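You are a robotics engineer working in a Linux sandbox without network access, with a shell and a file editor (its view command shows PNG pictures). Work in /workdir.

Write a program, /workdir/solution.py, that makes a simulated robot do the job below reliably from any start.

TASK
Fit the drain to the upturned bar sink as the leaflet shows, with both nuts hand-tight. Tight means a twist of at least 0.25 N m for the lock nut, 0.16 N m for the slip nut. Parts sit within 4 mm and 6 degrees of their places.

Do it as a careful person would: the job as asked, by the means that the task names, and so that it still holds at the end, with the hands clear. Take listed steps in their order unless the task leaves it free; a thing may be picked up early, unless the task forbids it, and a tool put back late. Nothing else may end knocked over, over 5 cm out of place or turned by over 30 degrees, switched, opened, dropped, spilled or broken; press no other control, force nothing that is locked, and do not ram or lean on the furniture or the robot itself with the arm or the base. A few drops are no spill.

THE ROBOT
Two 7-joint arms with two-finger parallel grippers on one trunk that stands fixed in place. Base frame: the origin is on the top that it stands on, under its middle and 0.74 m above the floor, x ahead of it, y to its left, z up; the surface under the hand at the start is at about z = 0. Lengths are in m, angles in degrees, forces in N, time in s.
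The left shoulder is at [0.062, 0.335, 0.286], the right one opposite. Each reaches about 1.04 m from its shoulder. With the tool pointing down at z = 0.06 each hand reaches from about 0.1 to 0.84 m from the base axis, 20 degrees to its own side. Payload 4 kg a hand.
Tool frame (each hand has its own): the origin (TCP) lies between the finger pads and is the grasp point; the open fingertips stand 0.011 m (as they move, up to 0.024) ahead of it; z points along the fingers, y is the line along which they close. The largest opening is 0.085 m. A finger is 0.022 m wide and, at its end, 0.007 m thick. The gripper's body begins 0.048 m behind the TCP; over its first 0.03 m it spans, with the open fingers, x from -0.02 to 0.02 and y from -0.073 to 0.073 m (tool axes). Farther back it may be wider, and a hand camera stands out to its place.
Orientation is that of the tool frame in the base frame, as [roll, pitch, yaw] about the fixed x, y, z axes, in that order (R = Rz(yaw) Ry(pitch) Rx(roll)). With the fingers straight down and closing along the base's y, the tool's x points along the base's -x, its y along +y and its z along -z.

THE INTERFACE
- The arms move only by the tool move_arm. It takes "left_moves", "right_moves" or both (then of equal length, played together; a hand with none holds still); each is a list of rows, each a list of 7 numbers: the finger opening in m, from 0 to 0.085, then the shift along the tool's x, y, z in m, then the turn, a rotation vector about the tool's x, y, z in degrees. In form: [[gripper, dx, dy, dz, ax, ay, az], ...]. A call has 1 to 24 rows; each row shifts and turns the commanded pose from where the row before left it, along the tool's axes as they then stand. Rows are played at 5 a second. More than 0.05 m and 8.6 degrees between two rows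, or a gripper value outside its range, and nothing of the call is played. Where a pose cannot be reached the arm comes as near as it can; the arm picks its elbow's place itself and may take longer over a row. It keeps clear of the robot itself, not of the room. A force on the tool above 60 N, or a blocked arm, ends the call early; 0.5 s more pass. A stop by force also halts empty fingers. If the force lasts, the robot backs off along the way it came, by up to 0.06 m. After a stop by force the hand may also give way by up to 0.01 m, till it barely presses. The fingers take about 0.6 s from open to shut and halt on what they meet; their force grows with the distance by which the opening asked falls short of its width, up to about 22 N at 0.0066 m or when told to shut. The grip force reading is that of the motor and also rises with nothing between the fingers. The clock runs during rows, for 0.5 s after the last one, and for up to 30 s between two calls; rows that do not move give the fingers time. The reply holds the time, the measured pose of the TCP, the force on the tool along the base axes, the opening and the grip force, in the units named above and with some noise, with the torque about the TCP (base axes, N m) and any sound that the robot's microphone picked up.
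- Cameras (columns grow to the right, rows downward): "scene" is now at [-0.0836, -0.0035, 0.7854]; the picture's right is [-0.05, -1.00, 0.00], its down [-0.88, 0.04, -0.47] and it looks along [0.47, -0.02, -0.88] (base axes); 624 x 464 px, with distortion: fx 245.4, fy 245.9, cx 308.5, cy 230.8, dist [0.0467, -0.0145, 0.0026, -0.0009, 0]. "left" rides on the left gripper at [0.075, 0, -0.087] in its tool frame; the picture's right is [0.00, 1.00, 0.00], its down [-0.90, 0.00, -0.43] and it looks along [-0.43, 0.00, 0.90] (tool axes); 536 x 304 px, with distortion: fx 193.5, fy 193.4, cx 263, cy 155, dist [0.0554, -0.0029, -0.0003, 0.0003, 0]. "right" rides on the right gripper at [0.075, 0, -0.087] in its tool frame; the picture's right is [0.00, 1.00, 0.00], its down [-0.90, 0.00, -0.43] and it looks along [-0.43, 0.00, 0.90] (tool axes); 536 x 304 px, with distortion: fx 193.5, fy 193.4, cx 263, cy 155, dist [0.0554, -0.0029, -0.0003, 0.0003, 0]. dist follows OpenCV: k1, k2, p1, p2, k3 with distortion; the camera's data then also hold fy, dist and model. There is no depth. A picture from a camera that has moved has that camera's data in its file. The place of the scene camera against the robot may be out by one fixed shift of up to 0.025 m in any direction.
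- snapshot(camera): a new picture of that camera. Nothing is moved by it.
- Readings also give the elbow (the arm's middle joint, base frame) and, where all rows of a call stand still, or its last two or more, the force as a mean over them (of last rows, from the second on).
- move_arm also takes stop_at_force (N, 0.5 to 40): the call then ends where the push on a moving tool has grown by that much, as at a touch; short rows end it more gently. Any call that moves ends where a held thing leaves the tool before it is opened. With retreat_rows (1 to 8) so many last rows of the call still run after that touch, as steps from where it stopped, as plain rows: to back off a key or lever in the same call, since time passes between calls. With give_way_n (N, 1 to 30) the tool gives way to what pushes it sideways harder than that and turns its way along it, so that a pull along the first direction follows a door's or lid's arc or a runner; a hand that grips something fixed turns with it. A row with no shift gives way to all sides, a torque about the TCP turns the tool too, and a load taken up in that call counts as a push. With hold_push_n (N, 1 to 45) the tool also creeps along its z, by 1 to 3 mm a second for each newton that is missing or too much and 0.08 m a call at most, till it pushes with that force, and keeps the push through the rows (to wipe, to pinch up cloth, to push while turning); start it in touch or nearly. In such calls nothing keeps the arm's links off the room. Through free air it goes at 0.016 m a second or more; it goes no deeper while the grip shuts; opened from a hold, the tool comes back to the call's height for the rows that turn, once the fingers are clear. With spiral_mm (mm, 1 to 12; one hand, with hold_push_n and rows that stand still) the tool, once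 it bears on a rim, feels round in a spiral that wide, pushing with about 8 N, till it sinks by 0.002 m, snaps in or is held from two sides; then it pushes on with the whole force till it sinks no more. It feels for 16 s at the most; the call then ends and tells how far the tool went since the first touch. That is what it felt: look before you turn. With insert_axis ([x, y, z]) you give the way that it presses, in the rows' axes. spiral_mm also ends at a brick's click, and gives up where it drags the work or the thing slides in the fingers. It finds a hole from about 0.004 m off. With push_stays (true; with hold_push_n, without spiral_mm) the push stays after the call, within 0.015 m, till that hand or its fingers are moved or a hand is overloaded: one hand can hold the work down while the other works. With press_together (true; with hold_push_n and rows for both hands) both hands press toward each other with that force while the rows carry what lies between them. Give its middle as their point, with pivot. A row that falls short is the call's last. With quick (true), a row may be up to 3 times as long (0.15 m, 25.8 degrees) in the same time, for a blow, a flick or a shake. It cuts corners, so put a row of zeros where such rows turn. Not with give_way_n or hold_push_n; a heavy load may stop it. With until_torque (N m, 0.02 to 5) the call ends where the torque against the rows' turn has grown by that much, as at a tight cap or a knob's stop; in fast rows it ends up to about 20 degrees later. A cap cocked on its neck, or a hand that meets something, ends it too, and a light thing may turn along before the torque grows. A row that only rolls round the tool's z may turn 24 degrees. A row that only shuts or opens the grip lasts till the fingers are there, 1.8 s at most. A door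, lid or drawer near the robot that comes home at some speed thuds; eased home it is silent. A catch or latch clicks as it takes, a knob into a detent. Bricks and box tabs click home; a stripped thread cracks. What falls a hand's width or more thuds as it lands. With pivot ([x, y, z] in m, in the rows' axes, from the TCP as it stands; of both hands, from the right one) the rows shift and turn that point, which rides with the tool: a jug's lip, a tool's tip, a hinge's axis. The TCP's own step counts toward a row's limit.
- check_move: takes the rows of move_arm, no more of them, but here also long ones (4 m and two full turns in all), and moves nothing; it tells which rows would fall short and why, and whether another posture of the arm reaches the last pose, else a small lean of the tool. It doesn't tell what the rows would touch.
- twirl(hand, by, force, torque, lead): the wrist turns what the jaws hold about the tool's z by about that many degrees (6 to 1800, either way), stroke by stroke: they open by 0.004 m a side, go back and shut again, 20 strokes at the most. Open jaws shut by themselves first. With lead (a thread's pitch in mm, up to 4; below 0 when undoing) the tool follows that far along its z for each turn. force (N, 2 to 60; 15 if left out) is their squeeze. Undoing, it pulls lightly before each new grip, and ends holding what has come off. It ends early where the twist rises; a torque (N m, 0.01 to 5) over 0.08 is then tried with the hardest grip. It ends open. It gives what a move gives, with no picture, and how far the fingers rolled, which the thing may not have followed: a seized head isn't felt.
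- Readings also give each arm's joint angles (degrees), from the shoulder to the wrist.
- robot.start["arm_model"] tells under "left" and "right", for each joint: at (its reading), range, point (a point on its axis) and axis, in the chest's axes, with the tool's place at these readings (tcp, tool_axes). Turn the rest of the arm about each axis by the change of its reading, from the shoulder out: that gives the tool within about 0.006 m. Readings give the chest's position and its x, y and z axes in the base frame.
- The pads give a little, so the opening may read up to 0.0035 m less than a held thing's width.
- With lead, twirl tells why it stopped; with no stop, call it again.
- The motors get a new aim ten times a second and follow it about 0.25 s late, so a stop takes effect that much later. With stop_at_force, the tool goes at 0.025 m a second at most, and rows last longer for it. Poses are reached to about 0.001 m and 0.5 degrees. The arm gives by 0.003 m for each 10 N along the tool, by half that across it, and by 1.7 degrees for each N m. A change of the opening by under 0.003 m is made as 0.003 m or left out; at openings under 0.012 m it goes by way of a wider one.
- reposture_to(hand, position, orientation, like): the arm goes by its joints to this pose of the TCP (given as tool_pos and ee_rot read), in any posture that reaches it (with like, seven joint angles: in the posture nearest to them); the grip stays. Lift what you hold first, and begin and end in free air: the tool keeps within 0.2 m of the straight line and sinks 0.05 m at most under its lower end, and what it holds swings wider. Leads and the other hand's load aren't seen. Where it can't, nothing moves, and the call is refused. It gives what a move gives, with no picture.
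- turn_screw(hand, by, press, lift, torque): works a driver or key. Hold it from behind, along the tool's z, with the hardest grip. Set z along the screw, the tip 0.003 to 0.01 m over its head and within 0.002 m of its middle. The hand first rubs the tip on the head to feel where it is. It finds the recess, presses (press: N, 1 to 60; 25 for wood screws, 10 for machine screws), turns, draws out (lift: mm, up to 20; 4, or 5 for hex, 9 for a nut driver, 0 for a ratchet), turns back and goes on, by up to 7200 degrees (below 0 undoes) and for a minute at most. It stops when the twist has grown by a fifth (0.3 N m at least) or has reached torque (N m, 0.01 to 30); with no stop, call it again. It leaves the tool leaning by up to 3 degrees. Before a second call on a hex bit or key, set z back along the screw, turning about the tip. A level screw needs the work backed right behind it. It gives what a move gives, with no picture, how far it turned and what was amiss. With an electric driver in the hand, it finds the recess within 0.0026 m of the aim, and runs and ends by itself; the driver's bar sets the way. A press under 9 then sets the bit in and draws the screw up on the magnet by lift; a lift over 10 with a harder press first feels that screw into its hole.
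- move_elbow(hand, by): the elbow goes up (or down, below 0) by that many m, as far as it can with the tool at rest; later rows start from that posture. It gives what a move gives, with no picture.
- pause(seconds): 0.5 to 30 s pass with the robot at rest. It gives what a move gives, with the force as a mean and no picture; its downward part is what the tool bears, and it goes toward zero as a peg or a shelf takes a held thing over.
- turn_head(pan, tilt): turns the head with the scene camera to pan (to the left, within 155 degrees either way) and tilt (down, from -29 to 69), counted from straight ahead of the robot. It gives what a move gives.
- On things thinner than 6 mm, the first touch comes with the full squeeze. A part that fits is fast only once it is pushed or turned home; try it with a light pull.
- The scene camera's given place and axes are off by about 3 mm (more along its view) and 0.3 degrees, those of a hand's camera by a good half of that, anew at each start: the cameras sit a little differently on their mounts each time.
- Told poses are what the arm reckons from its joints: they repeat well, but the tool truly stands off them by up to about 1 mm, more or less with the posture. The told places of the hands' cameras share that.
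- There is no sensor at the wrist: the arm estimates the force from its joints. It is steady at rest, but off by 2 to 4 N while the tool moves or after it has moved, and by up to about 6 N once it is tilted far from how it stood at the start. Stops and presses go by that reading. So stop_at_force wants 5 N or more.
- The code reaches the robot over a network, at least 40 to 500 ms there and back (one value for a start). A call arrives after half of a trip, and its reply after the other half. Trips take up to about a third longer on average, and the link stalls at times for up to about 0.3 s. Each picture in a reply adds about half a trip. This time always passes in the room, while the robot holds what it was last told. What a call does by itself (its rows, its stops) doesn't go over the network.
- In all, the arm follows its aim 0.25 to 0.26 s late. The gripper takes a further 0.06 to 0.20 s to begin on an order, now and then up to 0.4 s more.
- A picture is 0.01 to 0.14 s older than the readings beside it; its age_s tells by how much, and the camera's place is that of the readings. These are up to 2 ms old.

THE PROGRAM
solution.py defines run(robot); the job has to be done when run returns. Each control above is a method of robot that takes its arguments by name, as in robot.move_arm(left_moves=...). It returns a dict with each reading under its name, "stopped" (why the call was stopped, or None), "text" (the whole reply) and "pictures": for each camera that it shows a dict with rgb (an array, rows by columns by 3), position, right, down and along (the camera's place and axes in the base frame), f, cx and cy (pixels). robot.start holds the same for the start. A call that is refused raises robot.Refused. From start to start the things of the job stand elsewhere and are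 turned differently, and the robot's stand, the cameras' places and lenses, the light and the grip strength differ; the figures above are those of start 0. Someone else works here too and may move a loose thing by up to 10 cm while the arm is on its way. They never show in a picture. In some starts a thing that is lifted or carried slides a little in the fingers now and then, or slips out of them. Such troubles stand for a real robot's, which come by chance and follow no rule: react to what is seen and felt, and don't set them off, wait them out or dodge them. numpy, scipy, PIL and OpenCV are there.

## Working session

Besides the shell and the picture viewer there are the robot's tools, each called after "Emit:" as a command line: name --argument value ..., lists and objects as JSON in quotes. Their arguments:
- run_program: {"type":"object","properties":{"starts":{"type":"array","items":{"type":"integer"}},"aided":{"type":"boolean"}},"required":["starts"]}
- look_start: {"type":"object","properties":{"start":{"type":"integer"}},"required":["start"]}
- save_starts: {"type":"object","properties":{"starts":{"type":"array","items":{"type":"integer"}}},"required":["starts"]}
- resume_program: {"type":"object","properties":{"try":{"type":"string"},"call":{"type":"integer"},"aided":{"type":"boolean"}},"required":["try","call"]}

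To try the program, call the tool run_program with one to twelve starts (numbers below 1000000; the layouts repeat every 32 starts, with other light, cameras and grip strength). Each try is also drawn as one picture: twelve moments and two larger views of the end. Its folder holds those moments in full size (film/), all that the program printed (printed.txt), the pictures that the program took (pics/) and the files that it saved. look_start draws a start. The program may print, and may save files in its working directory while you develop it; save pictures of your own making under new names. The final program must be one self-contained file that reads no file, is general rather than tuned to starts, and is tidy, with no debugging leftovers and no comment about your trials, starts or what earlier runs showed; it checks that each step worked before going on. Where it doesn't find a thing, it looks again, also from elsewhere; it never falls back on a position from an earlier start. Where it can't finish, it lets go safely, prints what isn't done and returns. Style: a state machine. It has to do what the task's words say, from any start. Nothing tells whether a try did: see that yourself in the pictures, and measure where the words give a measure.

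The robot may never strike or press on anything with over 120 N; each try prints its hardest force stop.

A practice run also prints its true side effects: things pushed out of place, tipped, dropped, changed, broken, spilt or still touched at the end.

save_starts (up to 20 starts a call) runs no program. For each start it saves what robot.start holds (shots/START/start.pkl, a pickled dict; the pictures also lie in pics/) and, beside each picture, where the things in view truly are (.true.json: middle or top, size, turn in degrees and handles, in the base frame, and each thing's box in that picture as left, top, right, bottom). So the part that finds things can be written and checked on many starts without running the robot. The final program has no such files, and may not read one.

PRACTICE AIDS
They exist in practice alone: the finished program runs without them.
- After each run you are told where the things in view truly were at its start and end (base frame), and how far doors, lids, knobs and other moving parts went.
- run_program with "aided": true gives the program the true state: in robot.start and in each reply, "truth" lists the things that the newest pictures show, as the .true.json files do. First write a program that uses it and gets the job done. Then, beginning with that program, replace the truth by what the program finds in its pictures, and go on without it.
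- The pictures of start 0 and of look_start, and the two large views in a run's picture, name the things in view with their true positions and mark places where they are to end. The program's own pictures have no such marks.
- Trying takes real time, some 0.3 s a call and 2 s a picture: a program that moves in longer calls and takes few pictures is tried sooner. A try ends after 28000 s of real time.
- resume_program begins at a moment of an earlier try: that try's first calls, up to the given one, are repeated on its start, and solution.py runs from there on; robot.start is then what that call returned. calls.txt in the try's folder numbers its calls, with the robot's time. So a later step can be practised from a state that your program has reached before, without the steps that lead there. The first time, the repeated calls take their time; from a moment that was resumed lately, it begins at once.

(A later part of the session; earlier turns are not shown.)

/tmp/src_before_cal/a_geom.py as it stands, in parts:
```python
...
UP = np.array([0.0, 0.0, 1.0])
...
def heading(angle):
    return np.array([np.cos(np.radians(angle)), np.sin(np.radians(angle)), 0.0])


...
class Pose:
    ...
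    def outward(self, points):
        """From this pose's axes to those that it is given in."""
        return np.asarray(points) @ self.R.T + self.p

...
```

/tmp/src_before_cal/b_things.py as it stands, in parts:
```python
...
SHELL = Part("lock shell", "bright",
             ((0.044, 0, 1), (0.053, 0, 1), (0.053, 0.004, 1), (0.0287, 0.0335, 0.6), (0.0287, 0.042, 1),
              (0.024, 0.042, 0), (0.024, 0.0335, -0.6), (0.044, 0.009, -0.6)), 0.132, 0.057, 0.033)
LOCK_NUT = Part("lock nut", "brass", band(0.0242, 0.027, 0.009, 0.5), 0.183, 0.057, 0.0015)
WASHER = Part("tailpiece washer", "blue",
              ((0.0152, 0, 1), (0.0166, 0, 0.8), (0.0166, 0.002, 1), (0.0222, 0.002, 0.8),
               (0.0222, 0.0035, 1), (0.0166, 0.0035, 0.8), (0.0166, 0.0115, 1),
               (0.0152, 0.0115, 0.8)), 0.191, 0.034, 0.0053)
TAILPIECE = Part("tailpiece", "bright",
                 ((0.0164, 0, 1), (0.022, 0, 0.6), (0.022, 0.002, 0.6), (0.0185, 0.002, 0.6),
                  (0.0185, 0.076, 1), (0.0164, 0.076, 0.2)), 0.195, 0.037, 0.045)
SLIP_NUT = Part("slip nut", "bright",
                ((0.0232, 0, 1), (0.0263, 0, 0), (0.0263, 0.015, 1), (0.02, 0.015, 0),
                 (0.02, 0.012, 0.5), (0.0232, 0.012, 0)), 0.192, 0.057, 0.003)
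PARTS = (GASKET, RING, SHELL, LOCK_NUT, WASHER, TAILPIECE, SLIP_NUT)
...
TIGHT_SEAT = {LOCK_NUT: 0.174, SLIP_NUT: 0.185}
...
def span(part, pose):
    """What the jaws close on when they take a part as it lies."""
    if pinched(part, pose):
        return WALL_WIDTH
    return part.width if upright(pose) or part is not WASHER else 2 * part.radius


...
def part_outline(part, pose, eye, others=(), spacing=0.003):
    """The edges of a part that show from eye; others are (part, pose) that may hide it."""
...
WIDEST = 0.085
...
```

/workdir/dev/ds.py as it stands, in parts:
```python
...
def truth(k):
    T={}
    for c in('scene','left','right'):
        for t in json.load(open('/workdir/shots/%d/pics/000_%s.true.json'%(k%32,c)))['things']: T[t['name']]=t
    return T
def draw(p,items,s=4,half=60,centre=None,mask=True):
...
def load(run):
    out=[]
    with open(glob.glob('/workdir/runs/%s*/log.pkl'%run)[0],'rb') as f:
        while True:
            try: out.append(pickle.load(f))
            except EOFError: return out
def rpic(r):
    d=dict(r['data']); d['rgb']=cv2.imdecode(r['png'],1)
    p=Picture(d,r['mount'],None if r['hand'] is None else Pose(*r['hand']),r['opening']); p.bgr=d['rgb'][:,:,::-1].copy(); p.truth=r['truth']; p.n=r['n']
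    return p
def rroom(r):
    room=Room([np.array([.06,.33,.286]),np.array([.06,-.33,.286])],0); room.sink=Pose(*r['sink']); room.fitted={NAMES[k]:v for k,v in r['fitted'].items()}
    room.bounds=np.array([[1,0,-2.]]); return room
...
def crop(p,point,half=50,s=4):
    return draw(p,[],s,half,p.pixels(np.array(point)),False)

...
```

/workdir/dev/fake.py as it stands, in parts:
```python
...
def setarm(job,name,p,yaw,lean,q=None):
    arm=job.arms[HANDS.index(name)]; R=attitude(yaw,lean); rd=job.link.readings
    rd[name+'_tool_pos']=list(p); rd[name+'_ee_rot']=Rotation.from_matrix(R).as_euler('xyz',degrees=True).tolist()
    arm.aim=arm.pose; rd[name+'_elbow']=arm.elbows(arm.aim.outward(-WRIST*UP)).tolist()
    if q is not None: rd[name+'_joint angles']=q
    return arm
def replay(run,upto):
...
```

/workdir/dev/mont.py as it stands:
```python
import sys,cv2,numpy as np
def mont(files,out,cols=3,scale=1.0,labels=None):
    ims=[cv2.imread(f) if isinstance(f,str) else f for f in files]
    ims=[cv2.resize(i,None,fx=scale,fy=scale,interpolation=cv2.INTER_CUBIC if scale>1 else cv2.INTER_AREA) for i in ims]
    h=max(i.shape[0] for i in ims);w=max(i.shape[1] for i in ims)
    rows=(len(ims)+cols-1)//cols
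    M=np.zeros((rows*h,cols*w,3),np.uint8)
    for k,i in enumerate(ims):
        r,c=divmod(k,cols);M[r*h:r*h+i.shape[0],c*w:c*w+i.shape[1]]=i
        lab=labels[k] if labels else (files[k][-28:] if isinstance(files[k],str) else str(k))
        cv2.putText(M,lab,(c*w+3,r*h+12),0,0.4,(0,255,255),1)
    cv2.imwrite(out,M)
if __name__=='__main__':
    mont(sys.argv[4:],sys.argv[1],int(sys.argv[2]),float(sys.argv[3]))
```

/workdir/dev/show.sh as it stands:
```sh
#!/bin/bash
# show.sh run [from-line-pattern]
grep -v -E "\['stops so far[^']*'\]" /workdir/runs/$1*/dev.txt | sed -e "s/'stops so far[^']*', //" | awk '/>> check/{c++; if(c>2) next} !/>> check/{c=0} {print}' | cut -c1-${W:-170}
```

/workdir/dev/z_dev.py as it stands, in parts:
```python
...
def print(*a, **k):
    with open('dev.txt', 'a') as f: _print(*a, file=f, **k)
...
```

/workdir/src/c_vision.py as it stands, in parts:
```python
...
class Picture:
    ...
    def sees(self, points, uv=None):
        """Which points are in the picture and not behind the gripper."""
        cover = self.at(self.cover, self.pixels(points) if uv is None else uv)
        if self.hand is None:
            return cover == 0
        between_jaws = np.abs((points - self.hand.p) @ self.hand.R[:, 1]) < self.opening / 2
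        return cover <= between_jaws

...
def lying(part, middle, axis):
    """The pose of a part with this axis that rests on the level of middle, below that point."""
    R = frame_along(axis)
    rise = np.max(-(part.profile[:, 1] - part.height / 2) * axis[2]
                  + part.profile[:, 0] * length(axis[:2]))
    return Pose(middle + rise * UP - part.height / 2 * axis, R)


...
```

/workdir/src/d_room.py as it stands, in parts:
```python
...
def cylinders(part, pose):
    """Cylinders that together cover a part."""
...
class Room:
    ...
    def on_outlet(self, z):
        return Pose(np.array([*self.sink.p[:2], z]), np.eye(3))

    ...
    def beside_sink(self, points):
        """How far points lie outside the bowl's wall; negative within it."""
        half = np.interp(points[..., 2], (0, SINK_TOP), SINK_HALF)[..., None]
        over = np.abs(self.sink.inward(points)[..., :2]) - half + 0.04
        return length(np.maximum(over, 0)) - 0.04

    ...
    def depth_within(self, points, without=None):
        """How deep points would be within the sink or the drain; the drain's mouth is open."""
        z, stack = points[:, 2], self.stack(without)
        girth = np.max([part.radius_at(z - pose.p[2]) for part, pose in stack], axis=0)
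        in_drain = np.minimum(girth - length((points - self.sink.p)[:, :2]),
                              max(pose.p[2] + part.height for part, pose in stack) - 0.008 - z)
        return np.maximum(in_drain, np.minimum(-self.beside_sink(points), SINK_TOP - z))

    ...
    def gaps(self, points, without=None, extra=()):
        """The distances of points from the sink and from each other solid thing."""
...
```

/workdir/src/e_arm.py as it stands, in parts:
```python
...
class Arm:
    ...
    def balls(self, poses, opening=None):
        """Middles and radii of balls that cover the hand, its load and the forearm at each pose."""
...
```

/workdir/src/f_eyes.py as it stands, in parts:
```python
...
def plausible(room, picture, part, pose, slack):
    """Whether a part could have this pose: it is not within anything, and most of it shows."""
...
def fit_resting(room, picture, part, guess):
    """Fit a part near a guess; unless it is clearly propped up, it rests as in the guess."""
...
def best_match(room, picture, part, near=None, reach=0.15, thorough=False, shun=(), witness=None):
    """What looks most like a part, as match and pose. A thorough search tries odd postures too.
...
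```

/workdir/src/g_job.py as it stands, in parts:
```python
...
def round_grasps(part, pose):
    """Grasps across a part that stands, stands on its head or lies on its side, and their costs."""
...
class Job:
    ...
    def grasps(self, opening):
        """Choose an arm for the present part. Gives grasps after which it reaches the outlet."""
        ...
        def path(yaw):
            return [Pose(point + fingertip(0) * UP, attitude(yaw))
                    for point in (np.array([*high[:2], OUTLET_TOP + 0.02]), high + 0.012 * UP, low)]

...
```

Emit:
run_program --starts '[89,90,91,92,93,94,95,96,97,98,99,100]'

```text
start 89: the program ran to its end; ended at 843 s after 517 calls; force stops 0; side effects: none; picture: runs/093_start89/film.png
truly, at the start (base frame, m): rubber gasket middle [0.229, 0.337, 0.02], turned -83.0 degrees; friction ring middle [0.245, 0.202, 0.019], turned -83.0 degrees; lock shell middle [0.209, -0.298, 0.021], turned -13.0 degrees; tailpiece washer middle [0.268, -0.428, 0.006], turned 67.0 degrees; flanged tailpiece middle [0.486, -0.306, 0.038], turned -5.0 degrees; lock nut middle [0.396, -0.281, 0.005], turned -117.0 degrees; slip nut middle [0.362, -0.413, 0.008], turned 152.0 degrees; bar sink middle [0.36, -0.03, 0.097], turned -90.0 degrees; sink clip carton middle [0.68, -0.51, 0.04], turned -97.0 degrees
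truly, at the end (base frame, m): rubber gasket middle [0.36, -0.03, 0.129], turned -76.0 degrees; friction ring middle [0.358, -0.031, 0.131], turned -82.0 degrees; lock shell middle [0.359, -0.031, 0.153], turned -17.0 degrees; flanged tailpiece middle [0.36, -0.031, 0.233], turned -13.0 degrees; lock nut middle [0.359, -0.031, 0.178], turned -140.0 degrees; slip nut middle [0.359, -0.031, 0.193], turned 157.0 degrees; drain leaflet middle [0.651, 0.306, 0.133], turned -94.0 degrees
Setback: the lock shell slipped out of the jaws.
Setback: the slip nut slipped out of the jaws.
The drain is fitted and both nuts are tight.

start 90: the program ran to its end; ended at 1010 s after 572 calls; force stops 0; side effects: none; picture: runs/093_start90/film.png
truly, at the start (base frame, m): rubber gasket middle [0.255, 0.373, 0.02], turned -98.0 degrees; friction ring middle [0.236, 0.239, 0.019], turned -98.0 degrees; lock shell middle [0.319, -0.303, 0.021], turned -64.0 degrees; tailpiece washer middle [0.203, -0.415, 0.006], turned -81.0 degrees; flanged tailpiece middle [0.126, -0.24, 0.038], turned 65.0 degrees; lock nut middle [0.555, -0.257, 0.005], turned 168.0 degrees; slip nut middle [0.393, -0.482, 0.008], turned -133.0 degrees; bar sink middle [0.36, -0.03, 0.097], turned -90.0 degrees
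truly, at the end (base frame, m): rubber gasket middle [0.355, -0.035, 0.129], turned -102.0 degrees; friction ring middle [0.355, -0.034, 0.131], turned -156.0 degrees; lock shell middle [0.355, -0.035, 0.153], turned -66.0 degrees; tailpiece washer middle [0.355, -0.035, 0.196], turned -82.0 degrees; flanged tailpiece middle [0.356, -0.035, 0.233], turned 61.0 degrees; lock nut middle [0.355, -0.035, 0.178], turned -19.0 degrees; slip nut middle [0.355, -0.035, 0.193], turned -88.0 degrees; drain leaflet middle [0.471, 0.384, 0.133], turned -89.0 degrees; seal rest middle [0.232, 0.303, 0.009], turned -103.0 degrees
Setback: the friction ring slipped out of the jaws.
Setback: the jaws did not close on the friction ring.
Setback: the jaws did not close on the friction ring.
Setback: the lock nut slipped out of the jaws.
The drain is fitted and both nuts are tight.

start 91: the program ran to its end; ended at 912 s after 485 calls; force stops 0; side effects: none; picture: runs/093_start91/film.png
truly, at the start (base frame, m): rubber gasket middle [0.325, 0.319, 0.02], turned -89.0 degrees; friction ring middle [0.328, 0.183, 0.019], turned -89.0 degrees; lock shell middle [0.215, -0.381, 0.021], turned -175.0 degrees; tailpiece washer middle [0.284, -0.513, 0.006], turned -71.0 degrees; flanged tailpiece middle [0.45, -0.368, 0.038], turned -24.0 degrees; lock nut middle [0.567, -0.207, 0.005], turned 127.0 degrees; slip nut middle [0.497, -0.569, 0.008], turned -46.0 degrees; bar sink middle [0.36, -0.08, 0.097], turned -90.0 degrees; drain leaflet middle [0.558, 0.305, 0.133], turned -94.0 degrees; sink clip carton middle [0.68, -0.56, 0.04], turned -97.0 degrees
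truly, at the end (base frame, m): rubber gasket middle [0.359, -0.078, 0.129], turned -89.0 degrees; friction ring middle [0.358, -0.079, 0.131], turned -97.0 degrees; lock shell middle [0.358, -0.078, 0.153], turned -180.0 degrees; flanged tailpiece middle [0.359, -0.078, 0.233], turned -28.0 degrees; lock nut middle [0.358, -0.078, 0.178], turned 107.0 degrees; slip nut middle [0.358, -0.078, 0.193], turned 23.0 degrees; seal rest middle [0.326, 0.251, 0.009], turned -89.0 degrees; drain leaflet middle [0.558, 0.305, 0.133], turned -94.0 degrees
The drain is fitted and both nuts are tight.

start 92: the program ran to its end; ended at 805 s after 416 calls; force stops 0; side effects: none; picture: runs/093_start92/film.png
truly, at the start (base frame, m): rubber gasket middle [0.332, 0.371, 0.02], turned -112.0 degrees; friction ring middle [0.281, 0.244, 0.019], turned -112.0 degrees; lock shell middle [0.233, -0.372, 0.021], turned -74.0 degrees; tailpiece washer middle [0.449, -0.248, 0.006], turned -120.0 degrees; flanged tailpiece middle [0.473, -0.337, 0.038], turned 36.0 degrees; lock nut middle [0.298, -0.521, 0.005], turned 21.0 degrees; slip nut middle [0.41, -0.465, 0.008], turned 84.0 degrees; bar sink middle [0.36, -0.03, 0.097], turned -90.0 degrees; drain leaflet middle [0.53, 0.369, 0.133], turned -91.0 degrees
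truly, at the end (base frame, m): rubber gasket middle [0.359, -0.027, 0.129], turned -101.0 degrees; friction ring middle [0.36, -0.028, 0.131], turned -122.0 degrees; lock shell middle [0.36, -0.027, 0.153], turned -77.0 degrees; flanged tailpiece middle [0.36, -0.027, 0.233], turned 36.0 degrees; lock nut middle [0.36, -0.027, 0.178], turned 10.0 degrees; slip nut middle [0.36, -0.027, 0.193], turned -126.0 degrees; drain leaflet middle [0.53, 0.369, 0.133], turned -91.0 degrees; seal rest middle [0.306, 0.308, 0.009], turned -112.0 degrees
The drain is fitted and both nuts are tight.

start 93: the program ran to its end; ended at 797 s after 444 calls; force stops 0; side effects: none; picture: runs/093_start93/film.png
truly, at the start (base frame, m): rubber gasket middle [0.313, 0.391, 0.02], turned -119.0 degrees; friction ring middle [0.247, 0.273, 0.019], turned -119.0 degrees; lock shell middle [0.229, -0.286, 0.021], turned -101.0 degrees; tailpiece washer middle [0.43, -0.45, 0.006], turned -74.0 degrees; flanged tailpiece middle [0.401, -0.31, 0.038], turned -8.0 degrees; lock nut middle [0.519, -0.281, 0.005], turned -59.0 degrees; slip nut middle [0.287, -0.42, 0.008], turned 66.0 degrees; bar sink middle [0.36, -0.03, 0.097], turned -90.0 degrees
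truly, at the end (base frame, m): rubber gasket middle [0.357, -0.028, 0.129], turned -132.0 degrees; friction ring middle [0.357, -0.028, 0.131], turned -115.0 degrees; lock shell middle [0.357, -0.028, 0.153], turned -105.0 degrees; flanged tailpiece middle [0.357, -0.028, 0.233], turned -8.0 degrees; lock nut middle [0.357, -0.028, 0.178], turned -51.0 degrees; slip nut middle [0.357, -0.028, 0.193], turned 91.0 degrees; drain leaflet middle [0.629, 0.364, 0.133], turned -82.0 degrees; seal rest middle [0.28, 0.332, 0.009], turned -119.0 degrees
The drain is fitted and both nuts are tight.

start 94: the program ran to its end; ended at 840 s after 429 calls; force stops 0; side effects: none; picture: runs/093_start94/film.png
truly, at the start (base frame, m): rubber gasket middle [0.28, 0.389, 0.02], turned -79.0 degrees; friction ring middle [0.306, 0.256, 0.019], turned -79.0 degrees; lock shell middle [0.203, -0.359, 0.021], turned -162.0 degrees; tailpiece washer middle [0.331, -0.373, 0.006], turned -176.0 degrees; flanged tailpiece middle [0.444, -0.296, 0.038], turned -26.0 degrees; lock nut middle [0.312, -0.526, 0.005], turned 36.0 degrees; slip nut middle [0.536, -0.411, 0.008], turned 15.0 degrees; bar sink middle [0.36, -0.03, 0.097], turned -90.0 degrees; sink clip carton middle [0.68, -0.51, 0.04], turned -97.0 degrees
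truly, at the end (base frame, m): rubber gasket middle [0.361, -0.028, 0.129], turned -133.0 degrees; friction ring middle [0.36, -0.028, 0.131], turned -74.0 degrees; lock shell middle [0.361, -0.027, 0.153], turned -166.0 degrees; flanged tailpiece middle [0.361, -0.027, 0.233], turned -28.0 degrees; lock nut middle [0.361, -0.027, 0.178], turned 60.0 degrees; slip nut middle [0.361, -0.027, 0.193], turned 59.0 degrees; drain leaflet middle [0.566, 0.364, 0.133], turned -96.0 degrees; seal rest middle [0.293, 0.322, 0.009], turned -79.0 degrees
The drain is fitted and both nuts are tight.

start 95: the program ran to its end; ended at 854 s after 412 calls; force stops 0; side effects: none; picture: runs/093_start95/film.png
truly, at the start (base frame, m): rubber gasket middle [0.652, 0.43, 0.02], turned -118.0 degrees; friction ring middle [0.589, 0.309, 0.019], turned -118.0 degrees; lock shell middle [0.082, 0.118, 0.021], turned -141.0 degrees; tailpiece washer middle [0.228, -0.004, 0.006], turned 153.0 degrees; flanged tailpiece middle [0.154, -0.227, 0.038], turned 142.0 degrees; lock nut middle [0.355, -0.147, 0.005], turned -172.0 degrees; slip nut middle [0.256, -0.22, 0.008], turned -36.0 degrees; bar sink middle [0.375, 0.149, 0.097], turned -135.0 degrees
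truly, at the end (base frame, m): rubber gasket middle [0.373, 0.151, 0.129], turned -138.0 degrees; friction ring middle [0.373, 0.151, 0.131], turned -150.0 degrees; lock shell middle [0.373, 0.151, 0.153], turned -147.0 degrees; flanged tailpiece middle [0.373, 0.15, 0.233], turned 139.0 degrees; lock nut middle [0.373, 0.151, 0.178], turned 136.0 degrees; slip nut middle [0.373, 0.151, 0.193], turned -5.0 degrees
The drain is fitted and both nuts are tight.

start 96: the program ran to its end; ended at 916 s after 483 calls; force stops 0; side effects: none; picture: runs/093_start96/film.png
truly, at the start (base frame, m): rubber gasket middle [0.282, 0.372, 0.02], turned -98.0 degrees; friction ring middle [0.262, 0.237, 0.019], turned -98.0 degrees; lock shell middle [0.301, -0.322, 0.021], turned -14.0 degrees; tailpiece washer middle [0.188, -0.421, 0.006], turned -9.0 degrees; flanged tailpiece middle [0.102, -0.212, 0.038], turned -66.0 degrees; lock nut middle [0.64, -0.148, 0.005], turned 97.0 degrees; slip nut middle [0.559, -0.33, 0.008], turned 98.0 degrees; bar sink middle [0.36, -0.03, 0.097], turned -90.0 degrees; drain leaflet middle [0.484, 0.365, 0.133], turned -87.0 degrees
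truly, at the end (base frame, m): rubber gasket middle [0.358, -0.031, 0.129], turned -146.0 degrees; friction ring middle [0.357, -0.03, 0.131], turned -97.0 degrees; lock shell middle [0.358, -0.03, 0.153], turned -19.0 degrees; tailpiece washer middle [0.358, -0.031, 0.196], turned -11.0 degrees; flanged tailpiece middle [0.358, -0.031, 0.233], turned -66.0 degrees; lock nut middle [0.358, -0.03, 0.178], turned 22.0 degrees; slip nut middle [0.358, -0.03, 0.193], turned 100.0 degrees; drain leaflet middle [0.484, 0.365, 0.133], turned -87.0 degrees; seal rest middle [0.272, 0.304, 0.009], turned -98.0 degrees
Setback: the slip nut slipped out of the jaws.
Setback: the slip nut slipped out of the jaws.
The drain is fitted and both nuts are tight.

start 97: the program ran to its end; ended at 754 s after 437 calls; force stops 0; side effects: none; picture: runs/093_start97/film.png
truly, at the start (base frame, m): rubber gasket middle [0.301, 0.352, 0.02], turned -66.0 degrees; friction ring middle [0.356, 0.228, 0.019], turned -66.0 degrees; lock shell middle [0.411, -0.294, 0.021], turned -179.0 degrees; tailpiece washer middle [0.202, -0.464, 0.006], turned -105.0 degrees; flanged tailpiece middle [0.147, -0.325, 0.038], turned 84.0 degrees; lock nut middle [0.535, -0.333, 0.005], turned -54.0 degrees; slip nut middle [0.226, -0.254, 0.008], turned 29.0 degrees; bar sink middle [0.36, -0.03, 0.097], turned -90.0 degrees; sink clip carton middle [0.68, -0.51, 0.04], turned -97.0 degrees; drain leaflet middle [0.652, 0.256, 0.133], turned -93.0 degrees
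truly, at the end (base frame, m): rubber gasket middle [0.356, -0.03, 0.129], turned -65.0 degrees; friction ring middle [0.357, -0.029, 0.131], turned -75.0 degrees; lock shell middle [0.357, -0.03, 0.153], turned 176.0 degrees; flanged tailpiece middle [0.358, -0.031, 0.233], turned 81.0 degrees; lock nut middle [0.357, -0.03, 0.178], turned -76.0 degrees; slip nut middle [0.357, -0.03, 0.193], turned -22.0 degrees; drain leaflet middle [0.652, 0.256, 0.133], turned -93.0 degrees; seal rest middle [0.328, 0.29, 0.009], turned -66.0 degrees
The drain is fitted and both nuts are tight.

start 98: the program ran to its end; ended at 800 s after 457 calls; force stops 0; side effects: none; picture: runs/093_start98/film.png
truly, at the start (base frame, m): rubber gasket middle [0.258, 0.357, 0.02], turned -86.0 degrees; friction ring middle [0.268, 0.221, 0.019], turned -86.0 degrees; lock shell middle [0.049, -0.149, 0.021], turned 179.0 degrees; tailpiece washer middle [0.466, -0.374, 0.006], turned -70.0 degrees; flanged tailpiece middle [0.279, -0.488, 0.038], turned 59.0 degrees; lock nut middle [0.446, -0.503, 0.005], turned 171.0 degrees; slip nut middle [0.281, -0.26, 0.008], turned 101.0 degrees; bar sink middle [0.36, -0.03, 0.097], turned -90.0 degrees
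truly, at the end (base frame, m): rubber gasket middle [0.358, -0.03, 0.129], turned -79.0 degrees; friction ring middle [0.36, -0.03, 0.131], turned -88.0 degrees; lock shell middle [0.359, -0.03, 0.153], turned 168.0 degrees; flanged tailpiece middle [0.359, -0.03, 0.233], turned 54.0 degrees; lock nut middle [0.359, -0.03, 0.178], turned 148.0 degrees; slip nut middle [0.359, -0.03, 0.193], turned 42.0 degrees; drain leaflet middle [0.583, 0.368, 0.133], turned -86.0 degrees; seal rest middle [0.263, 0.289, 0.009], turned -86.0 degrees
Setback: the lock shell slipped out of the jaws.
The lock shell is not in its place.
The drain is fitted and both nuts are tight.

start 99: the program ran to its end; ended at 833 s after 437 calls; force stops 0; side effects: none; picture: runs/093_start99/film.png
truly, at the start (base frame, m): rubber gasket middle [0.162, 0.158, 0.02], turned -68.0 degrees; friction ring middle [0.213, 0.031, 0.019], turned -68.0 degrees; lock shell middle [0.049, -0.494, 0.021], turned 88.0 degrees; flanged tailpiece middle [0.417, -0.552, 0.038], turned -87.0 degrees; lock nut middle [0.304, -0.463, 0.005], turned -70.0 degrees; slip nut middle [0.342, -0.706, 0.008], turned -178.0 degrees; drain leaflet middle [0.545, 0.183, 0.133], turned -94.0 degrees; bar sink middle [0.36, -0.23, 0.097], turned -90.0 degrees
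truly, at the end (base frame, m): rubber gasket middle [0.36, -0.227, 0.129], turned -75.0 degrees; friction ring middle [0.36, -0.229, 0.131], turned -70.0 degrees; lock shell middle [0.36, -0.228, 0.153], turned 131.0 degrees; flanged tailpiece middle [0.361, -0.228, 0.233], turned -88.0 degrees; lock nut middle [0.36, -0.228, 0.178], turned -90.0 degrees; slip nut middle [0.36, -0.228, 0.193], turned -102.0 degrees; drain leaflet middle [0.545, 0.183, 0.133], turned -94.0 degrees
Setback: the lock nut slipped out of the jaws.
The drain is fitted and both nuts are tight.

start 100: the program ran to its end; ended at 1150 s after 625 calls; force stops 0; side effects: none; picture: runs/093_start100/film.png
truly, at the start (base frame, m): rubber gasket middle [0.346, 0.305, 0.02], turned -106.0 degrees; friction ring middle [0.309, 0.174, 0.019], turned -106.0 degrees; lock shell middle [0.346, -0.557, 0.021], turned 28.0 degrees; tailpiece washer middle [0.368, -0.292, 0.006], turned -168.0 degrees; flanged tailpiece middle [0.569, -0.213, 0.038], turned 141.0 degrees; slip nut middle [0.197, -0.344, 0.008], turned -124.0 degrees; bar sink middle [0.31, -0.08, 0.097], turned -90.0 degrees; drain leaflet middle [0.611, 0.239, 0.133], turned -87.0 degrees
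truly, at the end (base frame, m): rubber gasket middle [0.309, -0.079, 0.129], turned -94.0 degrees; friction ring middle [0.307, -0.078, 0.131], turned -100.0 degrees; lock shell middle [0.309, -0.078, 0.153], turned 23.0 degrees; flanged tailpiece middle [0.309, -0.078, 0.233], turned -180.0 degrees; lock nut middle [0.309, -0.078, 0.178], turned -45.0 degrees; slip nut middle [0.309, -0.078, 0.193], turned -80.0 degrees; drain leaflet middle [0.611, 0.239, 0.133], turned -87.0 degrees; seal rest middle [0.328, 0.239, 0.009], turned -106.0 degrees
Setback: the friction ring slipped out of the jaws.
Setback: the lock shell slipped out of the jaws.
Setback: the slip nut slipped out of the jaws.
The drain is fitted and both nuts are tight.
```

View /workdir/runs/093_start90/film.png

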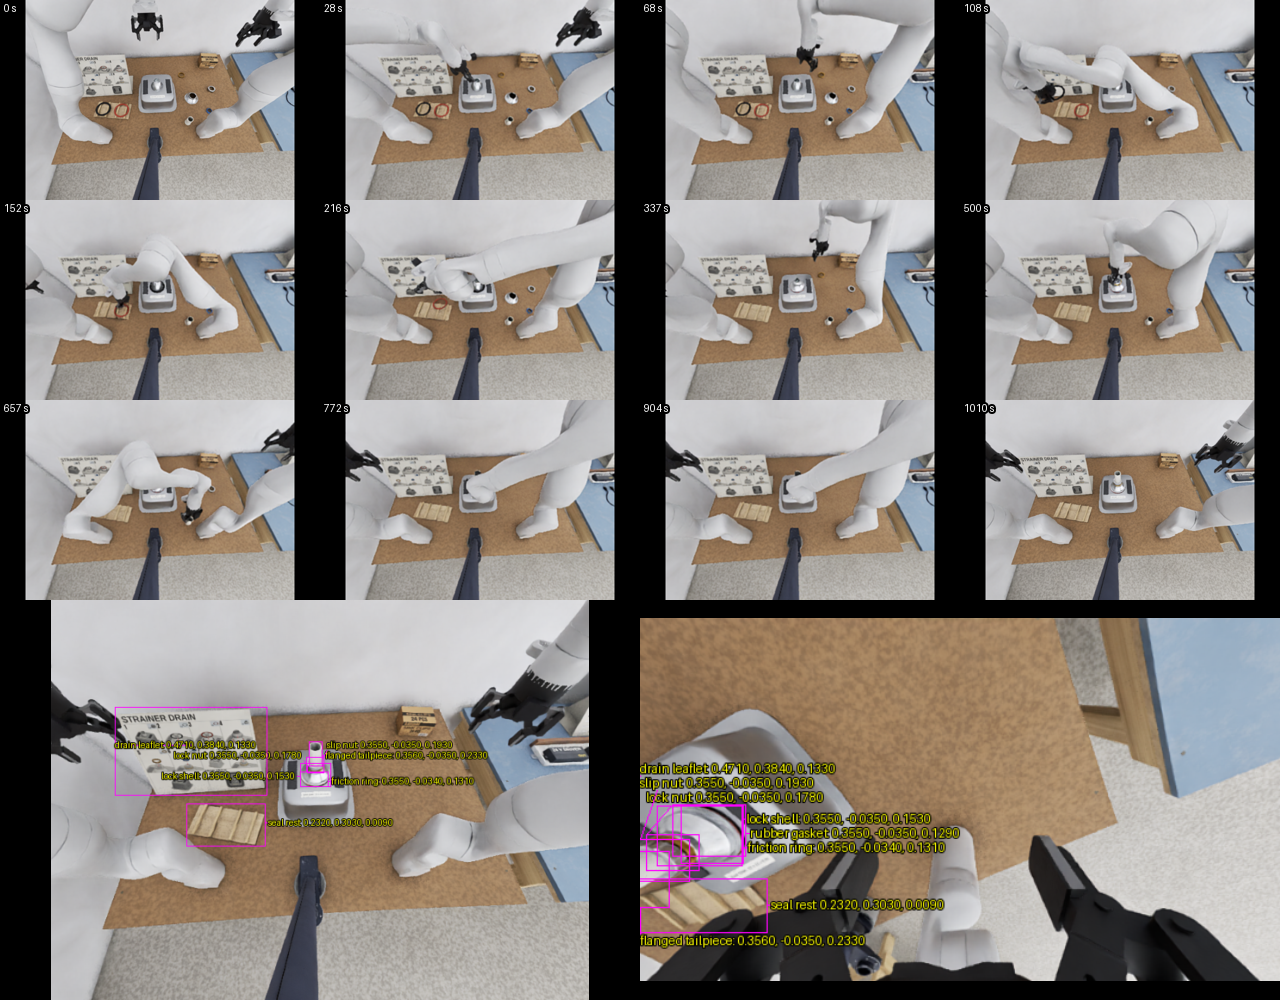

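```bash
cd /workdir; ls runs/093_start90; ls runs/093_start90/pics | grep png | head -30 | tr '\n' ' '; cat runs/093_start90/printed.txt | tail; grep -h -i "hardest\|force stop" runs/093*/*.txt | head -3
```

```text
calls.txt
film
film.png
pics
printed.txt
solution.py
000_left.png 000_right.png 000_scene.png 001_scene.png 008_scene.png 016_left.png 021_left.png 027_left.png 035_left.png 049_right.png 054_right.png 060_right.png 066_right.png 073_right.png 084_right.png 098_right.png 104_right.png 109_right.png 114_right.png 128_right.png 135_right.png 141_right.png 151_right.png 158_right.png 167_right.png 173_right.png 183_right.png 187_right.png 192_right.png 202_right.png Setback: the friction ring slipped out of the jaws.
Setback: the jaws did not close on the friction ring.
Setback: the jaws did not close on the friction ring.
Setback: the lock nut slipped out of the jaws.
The drain is fitted and both nuts are tight.
```

```bash
cd /workdir && W=170 dev/show.sh 053_start58 | awk '/neither hand/{c++} c<3' | tail -24
```

```text
== fetch [tailpiece washer] call 416 t=707
== pick [tailpiece washer] call 416 t=707
Setback: neither hand can get to where it is needed.
== recover [tailpiece washer] call 416 t=707
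== check [tailpiece washer] call 418 t=710
    421 right travel [ 0.396 -0.009  0.296] yaw 30 lean -12 q [44, 31, 4, 68, -5, 93, -10]
    422 locate_sink True [359.0, -30.0] yaw 90.0 err [-1.0, 0.0]
    422 fit_seated tailpiece washer None true [0.317, 0.027, 0.135] [0.125, 0.144] tilt 7 yaw -96.0
    422 best_match tailpiece washer e3 0.89 at [315.0, 25.7, 127.0] tilt 0 err [-2.0, -1.3, -2.3] (true tilt 7)
    425 right travel [0.315 0.076 0.302] yaw 90 lean 0 q [50, 24, -12, 77, 5, 79, 28]
    426 best_match tailpiece washer W e3 0.92 at [316.0, 27.5, 138.5] tilt 180 err [-1.0, 0.5, -2.3] (true tilt 7)
The tailpiece washer is not in its place.
== fetch [tailpiece washer] call 426 t=716
== pick [tailpiece washer] call 426 t=716
Setback: neither hand can get to where it is needed.
== recover [tailpiece washer] call 426 t=716
== find [tailpiece washer] call 427 t=718
    430 right travel [0.316 0.078 0.313] yaw 90 lean 0 q [50, 24, -12, 75, 5, 81, 29]
    431 locate_sink True [359.1, -30.2] yaw 90.0 err [-0.9, -0.2]
    431 best_match tailpiece washer e3 0.90 at [316.2, 27.1, 138.5] tilt 180 err [-0.8, 0.1, -2.3] (true tilt 7)
    434 right travel [0.359 0.052 0.313] yaw 30 lean 0 q [54, 24, 3, 74, -1, 82, -20]
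    435 best_match tailpiece washer W e3 0.96 at [315.4, 25.6, 127.0] tilt 0 err [-1.6, -1.4, -2.2] (true tilt 7)
== fetch [tailpiece washer] call 435 t=723
== pick [tailpiece washer] call 435 t=723
```

```bash
cd /workdir/dev && cat > t.py <<'EOF'
from plan import *
run='053_start58'
base,T=replay(run,416); base.link.readings={k:v for k,v in base.link.readings.items() if k!='pictures'}; base.link.robot=None
for a,s in zip(base.arms,(1,-1)): setarm(base,a.name,a.shoulder*[1,1,0]+[0.2,0.2*s,0.38],45*s,0,[0]*7)
room=base.room; room.loose={}
for part in (LOCK_NUT,WASHER,TAILPIECE,SLIP_NUT):
  room.fitted={}; base.tight=set()
  for p in PARTS[:PARTS.index(part)]: room.fitted[p]=TIGHT_SEAT.get(p,p.seat); base.tight.add(p)
  for name,axis in (('up',UP),('down',-UP),('side t',heading(90+127)),('side r',heading(127))):
    if name[0]=='s' and part is not TAILPIECE: continue
    row=''
    for r in (0.06,0.065,0.07,0.075,0.08,0.09,0.1):
        pose=lying(part,room.sink.p+r*heading(127),axis); room.loose={part:pose}
        if room.depth_within(pose.outward(part.cloud)).max()>0.002: row+='    in'; continue
        try:
            op=min(span(part,pose)+0.022,WIDEST); g=base.grasps(op)[0]; row+=' %5.0f'%g.lean
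        except NoWay: row+='    --'
    print('%-18s %-7s'%(part.name,name),row)
EOF
python3 t.py; python3 - <<'EOF'
import sys; sys.path.insert(0,'/workdir/dev')
from ds import *
L={r['n']:r for r in load('053_start58')}
ims=[crop(rpic(L[n]),[0.325,0.015,0.135],70,4) for n in (422,426)]
cv2.imwrite('/workdir/dev/m.png',np.hstack(ims))
EOF
```

```text
lock nut           up          in    in    in    in     0     0     0
lock nut           down        in    in    in    in    60    60    60
tailpiece washer   up          in    in    in    -8    -8     0     0
tailpiece washer   down        in    in    in    60    60    60    60
tailpiece          up          in    in    in     0     0     0     0
tailpiece          down        in    in    60    60    60    60    60
tailpiece          side t      in    --    --    --    --    --   -40
tailpiece          side r      in    in    in    in    in   -40   -40
slip nut           up          in    in    in    in    40    40    40
slip nut           down        in    in    in    in    60    60    60
```

View /workdir/dev/m.png

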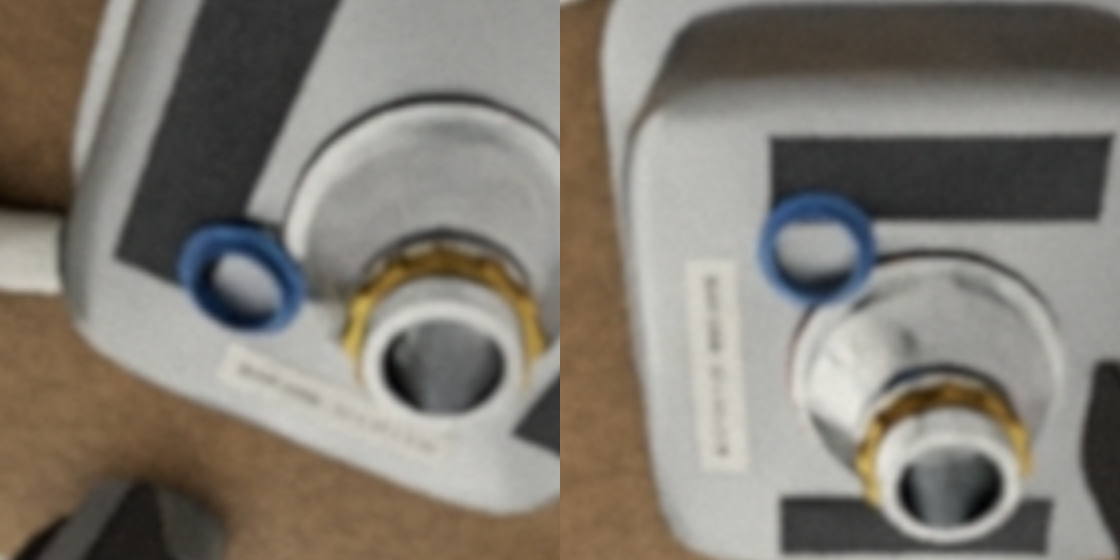

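```bash
cd /workdir/dev && cat > t.py <<'EOF'
from plan import *
run='053_start58'
base,T=replay(run,416); base.link.readings={k:v for k,v in base.link.readings.items() if k!='pictures'}; base.link.robot=None
for a,s in zip(base.arms,(1,-1)): setarm(base,a.name,a.shoulder*[1,1,0]+[0.2,0.2*s,0.38],45*s,0,[0]*7)
room=base.room; room.loose={}; part=WASHER; room.fitted={}
for p in PARTS[:PARTS.index(part)]: room.fitted[p]=TIGHT_SEAT.get(p,p.seat); base.tight.add(p)
for name,axis in (('up',UP),('down',-UP)):
  for r in (0.06,0.065,0.068,0.071,0.075):
    pose=lying(part,room.sink.p+r*heading(127),axis); room.loose={part:pose}; op=min(span(part,pose)+0.022,WIDEST)
    poses,_=round_grasps(part,pose); arm=base.arms[1]; P,rad=arm.balls(poses,op); g=np.min(room.gaps(P,part)-rad,axis=-1); k=g.min(axis=0).argmax()
    try: s='%.0f'%base.grasps(op)[0].lean
    except NoWay: s='--'
    print(name,r,s,'best gap',np.round(g[:3,k],4),round(poses[k].yaw),round(poses[k].lean))
print(cylinders(SHELL,room.on_outlet(0.132)))
EOF
python3 t.py | cut -c1-400
```

```text
up 0.06 -8 best gap [0.0125 0.2041 0.0066] -60 -16
up 0.065 -8 best gap [0.0125 0.2013 0.0099] -60 -16
up 0.068 -8 best gap [0.0125 0.1996 0.0115] -60 -16
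up 0.071 -8 best gap [0.0126 0.1937 0.0136] 120 8
up 0.075 -8 best gap [0.0126 0.1882 0.0127] 120 0
down 0.06 60 best gap [0.0084 0.1532 0.0076] -60 60
down 0.065 60 best gap [0.0084 0.151  0.0113] -60 60
down 0.068 60 best gap [0.009  0.1632 0.0103] -60 50
down 0.071 60 best gap [0.0107 0.1878 0.0105] -60 0
down 0.075 60 best gap [0.0107 0.1858 0.014 ] 120 0
[(array([ 0.35913652, -0.03026367,  0.132     ]), array([0., 0., 1.]), np.float64(0.004), np.float64(0.053)), (array([ 0.35913652, -0.03026367,  0.136     ]), array([0., 0., 1.]), np.float64(0.009833333333333335), np.float64(0.053)), (array([ 0.35913652, -0.03026367,  0.14583333]), array([0., 0., 1.]), np.float64(0.009833333333333335), np.float64(0.044899999999999995)), (array([ 0.35913652, -0.030
```

```bash
cd /workdir && W=160 dev/show.sh 053_start58 | awk '/place \[slip nut/{f=1} /call 416/{f=0} f' | grep -v "locate_sink\|>> " | tail -32
```

```text
    372 right travel [ 0.587 -0.118  0.083] yaw 90 lean 40 q [-10, 52, -19, 89, -36, 46, 115]
    373 again 0.98 at [586.4, -63.0, -0.0] tilt 0 err [-0.6, 1.0, -0.5] (true tilt 0)
    376 right feel_toward False left [0.9, -0.1, 0.4] F [0.7, 2.4, -0.6]
    378 again 0.95 at [586.2, -63.7, -0.0] tilt 0 err [-0.8, 0.3, -0.5] (true tilt 0)
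    379 right grasp opening 0.0578 force 27.4 held [-10.6, 0.0, 24.0] slant 40
== place [slip nut] call 381 t=631
    386 right travel [ 0.359 -0.037  0.321] yaw 90 lean 40 q [12, 5, -6, 113, -46, 58, 96]
    387 fit_held kept at [358.8, -31.2, 296.0] tilt 0 err [-0.2, -0.2, -0.5] (true tilt 0)
    390 right feel_toward False left [0.0, 1.8, -0.3] F [1.5, 2.9, -1.2] foot 0.1983
== check [slip nut] call 392 t=650
    395 right travel [0.36  0.013 0.297] yaw 90 lean -12 q [50, 28, -6, 73, 10, 89, 33]
    396 fit_seated slip nut None true [0.196, 0.147, 0.029] [-0.006, 0.063] tilt 112 yaw 19.0
    396 best_match slip nut e3 0.65 at [324.5, -103.3, 154.9] tilt 97 err [128.9, -242.8, 125.0] (true tilt 112)
    399 right travel [ 0.368 -0.078  0.33 ] yaw 30 lean 0 q [42, 12, 5, 89, -1, 79, -8]
    400 best_match slip nut W e3 0.00 ([0.196, 0.147, 0.029], 112)
The slip nut is not in its place.
    400 fit_seated tailpiece None true [0.198, 0.14, 0.026] [-0.009, 0.061] tilt 102 yaw -160.0
== check [tailpiece] call 400 t=662
    403 right travel [ 0.396 -0.009  0.3  ] yaw 30 lean -12 q [44, 31, 4, 67, -4, 94, -10]
    404 fit_seated tailpiece None true [0.198, 0.14, 0.026] [-0.009, 0.061] tilt 102 yaw -160.0
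    404 best_match tailpiece e3 0.63 at [329.4, -101.0, 149.0] tilt 90 err [169.4, -242.8, 123.0] (true tilt 102)
    407 right travel [ 0.329 -0.051  0.324] yaw 90 lean 0 q [38, 11, -9, 91, 2, 78, 43]
    408 best_match tailpiece W e3 0.70 at [330.9, 52.4, 149.0] tilt 90 err [170.9, -87.3, 123.0] (true tilt 102)
The tailpiece is not in its place.
    408 fit_seated tailpiece washer None true [0.317, 0.027, 0.135] [0.125, 0.144] tilt 7 yaw -96.0
== check [tailpiece washer] call 408 t=685
    411 right travel [0.359 0.013 0.296] yaw 90 lean -12 q [49, 28, -7, 73, 10, 89, 33]
    412 fit_seated tailpiece washer None true [0.317, 0.027, 0.135] [0.125, 0.144] tilt 7 yaw -96.0
    412 best_match tailpiece washer e3 0.92 at [316.0, 25.1, 128.9] tilt 6 err [-1.4, -1.4, -0.4] (true tilt 7)
    415 right travel [0.359 0.05  0.304] yaw 30 lean 0 q [54, 24, 4, 76, -2, 80, -20]
    416 best_match tailpiece washer W e3 0.95 at [315.3, 25.7, 127.0] tilt 0 err [-1.7, -1.3, -2.2] (true tilt 7)
The tailpiece washer is not in its place.
```

```bash
cd /workdir/dev && cat > t.py <<'EOF'
from plan import *
L={r['n']:r for r in load('053_start58')}
r=L[408]; room=rroom(r); room.fitted.pop(TAILPIECE,None); room.lifted=set(PARTS)
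m,ghost=best_match(room,rpic(r),TAILPIECE,np.array([0.329,-0.101,0.149]),0.2,True,(),rpic(L[404])); print(m,ghost and ghost.p)
ims=[]
for n in (404,408,412,416,422,426,431,435):
    p=rpic(L[n]); m,pose=fit_resting(room,p,TAILPIECE,ghost); print(n,'%.2f'%m,'sees %.2f'%p.sees(ghost.outward(TAILPIECE.cloud)).mean(),plausible(room,p,TAILPIECE,pose,0.005))
    if n in (404,408): ims.append(draw(p,[(part_outline(TAILPIECE,pose,p.camera.p),pose)],3,80,None,False))
cv2.imwrite('m.png',np.hstack(ims))
# lying tailpieces: how often is there no grasp?
for run in ('091_start80','091_start88'):
    Lr=load(run); base,T=replay(run,[r['n'] for r in Lr if r['part']=='tailpiece'][0]); base.link.readings={k:v for k,v in base.link.readings.items() if k!='pictures'}
    for a,s in zip(base.arms,(1,-1)): setarm(base,a.name,a.shoulder*[1,1,0]+[0.2,0.2*s,0.38],45*s,0,[0]*7)
    room=base.room; room.fitted={}
    for p in PARTS[:5]: room.fitted[p]=TIGHT_SEAT.get(p,p.seat); base.tight.add(p)
    rng=np.random.default_rng(0); t0=truth(int(run[9:])); home=np.array([*(t0.get('flanged tailpiece') or T['tailpiece'])['centre'][:2],0]); C=Counter()
    while sum(C.values())<150:
        at=home+rng.uniform(0,1)*(room.sink.p*[1,1,0]-home)+rng.normal(0,0.06,3)*[1,1,0]
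        pose=lying(TAILPIECE,at,heading(rng.uniform(0,360))); pts=pose.outward(TAILPIECE.cloud)
        if room.gaps(pts*[1,1,0]+0.02*UP,TAILPIECE).min()<0.003: continue
        room.loose={TAILPIECE:pose}; d=room.beside_sink(at)
        try: base.grasps(0.059); C['ok']+=1
        except NoWay: C['no %d'%(d*50)]+=1
    print(run,dict(C))
EOF
python3 t.py
```

```text
0.6976152415380494 [0.33089408 0.05242197 0.149     ]
404 0.66 sees 1.00 False
408 0.71 sees 1.00 False
412 0.60 sees 1.00 True
416 0.48 sees 1.00 True
422 0.63 sees 1.00 False
426 0.61 sees 1.00 True
431 0.62 sees 1.00 True
435 0.51 sees 1.00 True
091_start80 {'ok': 144, 'no 2': 4, 'no 1': 2}
091_start88 {'ok': 143, 'no 10': 1, 'no 7': 1, 'no 1': 2, 'no 2': 1, 'no 12': 1, 'no 14': 1}
```

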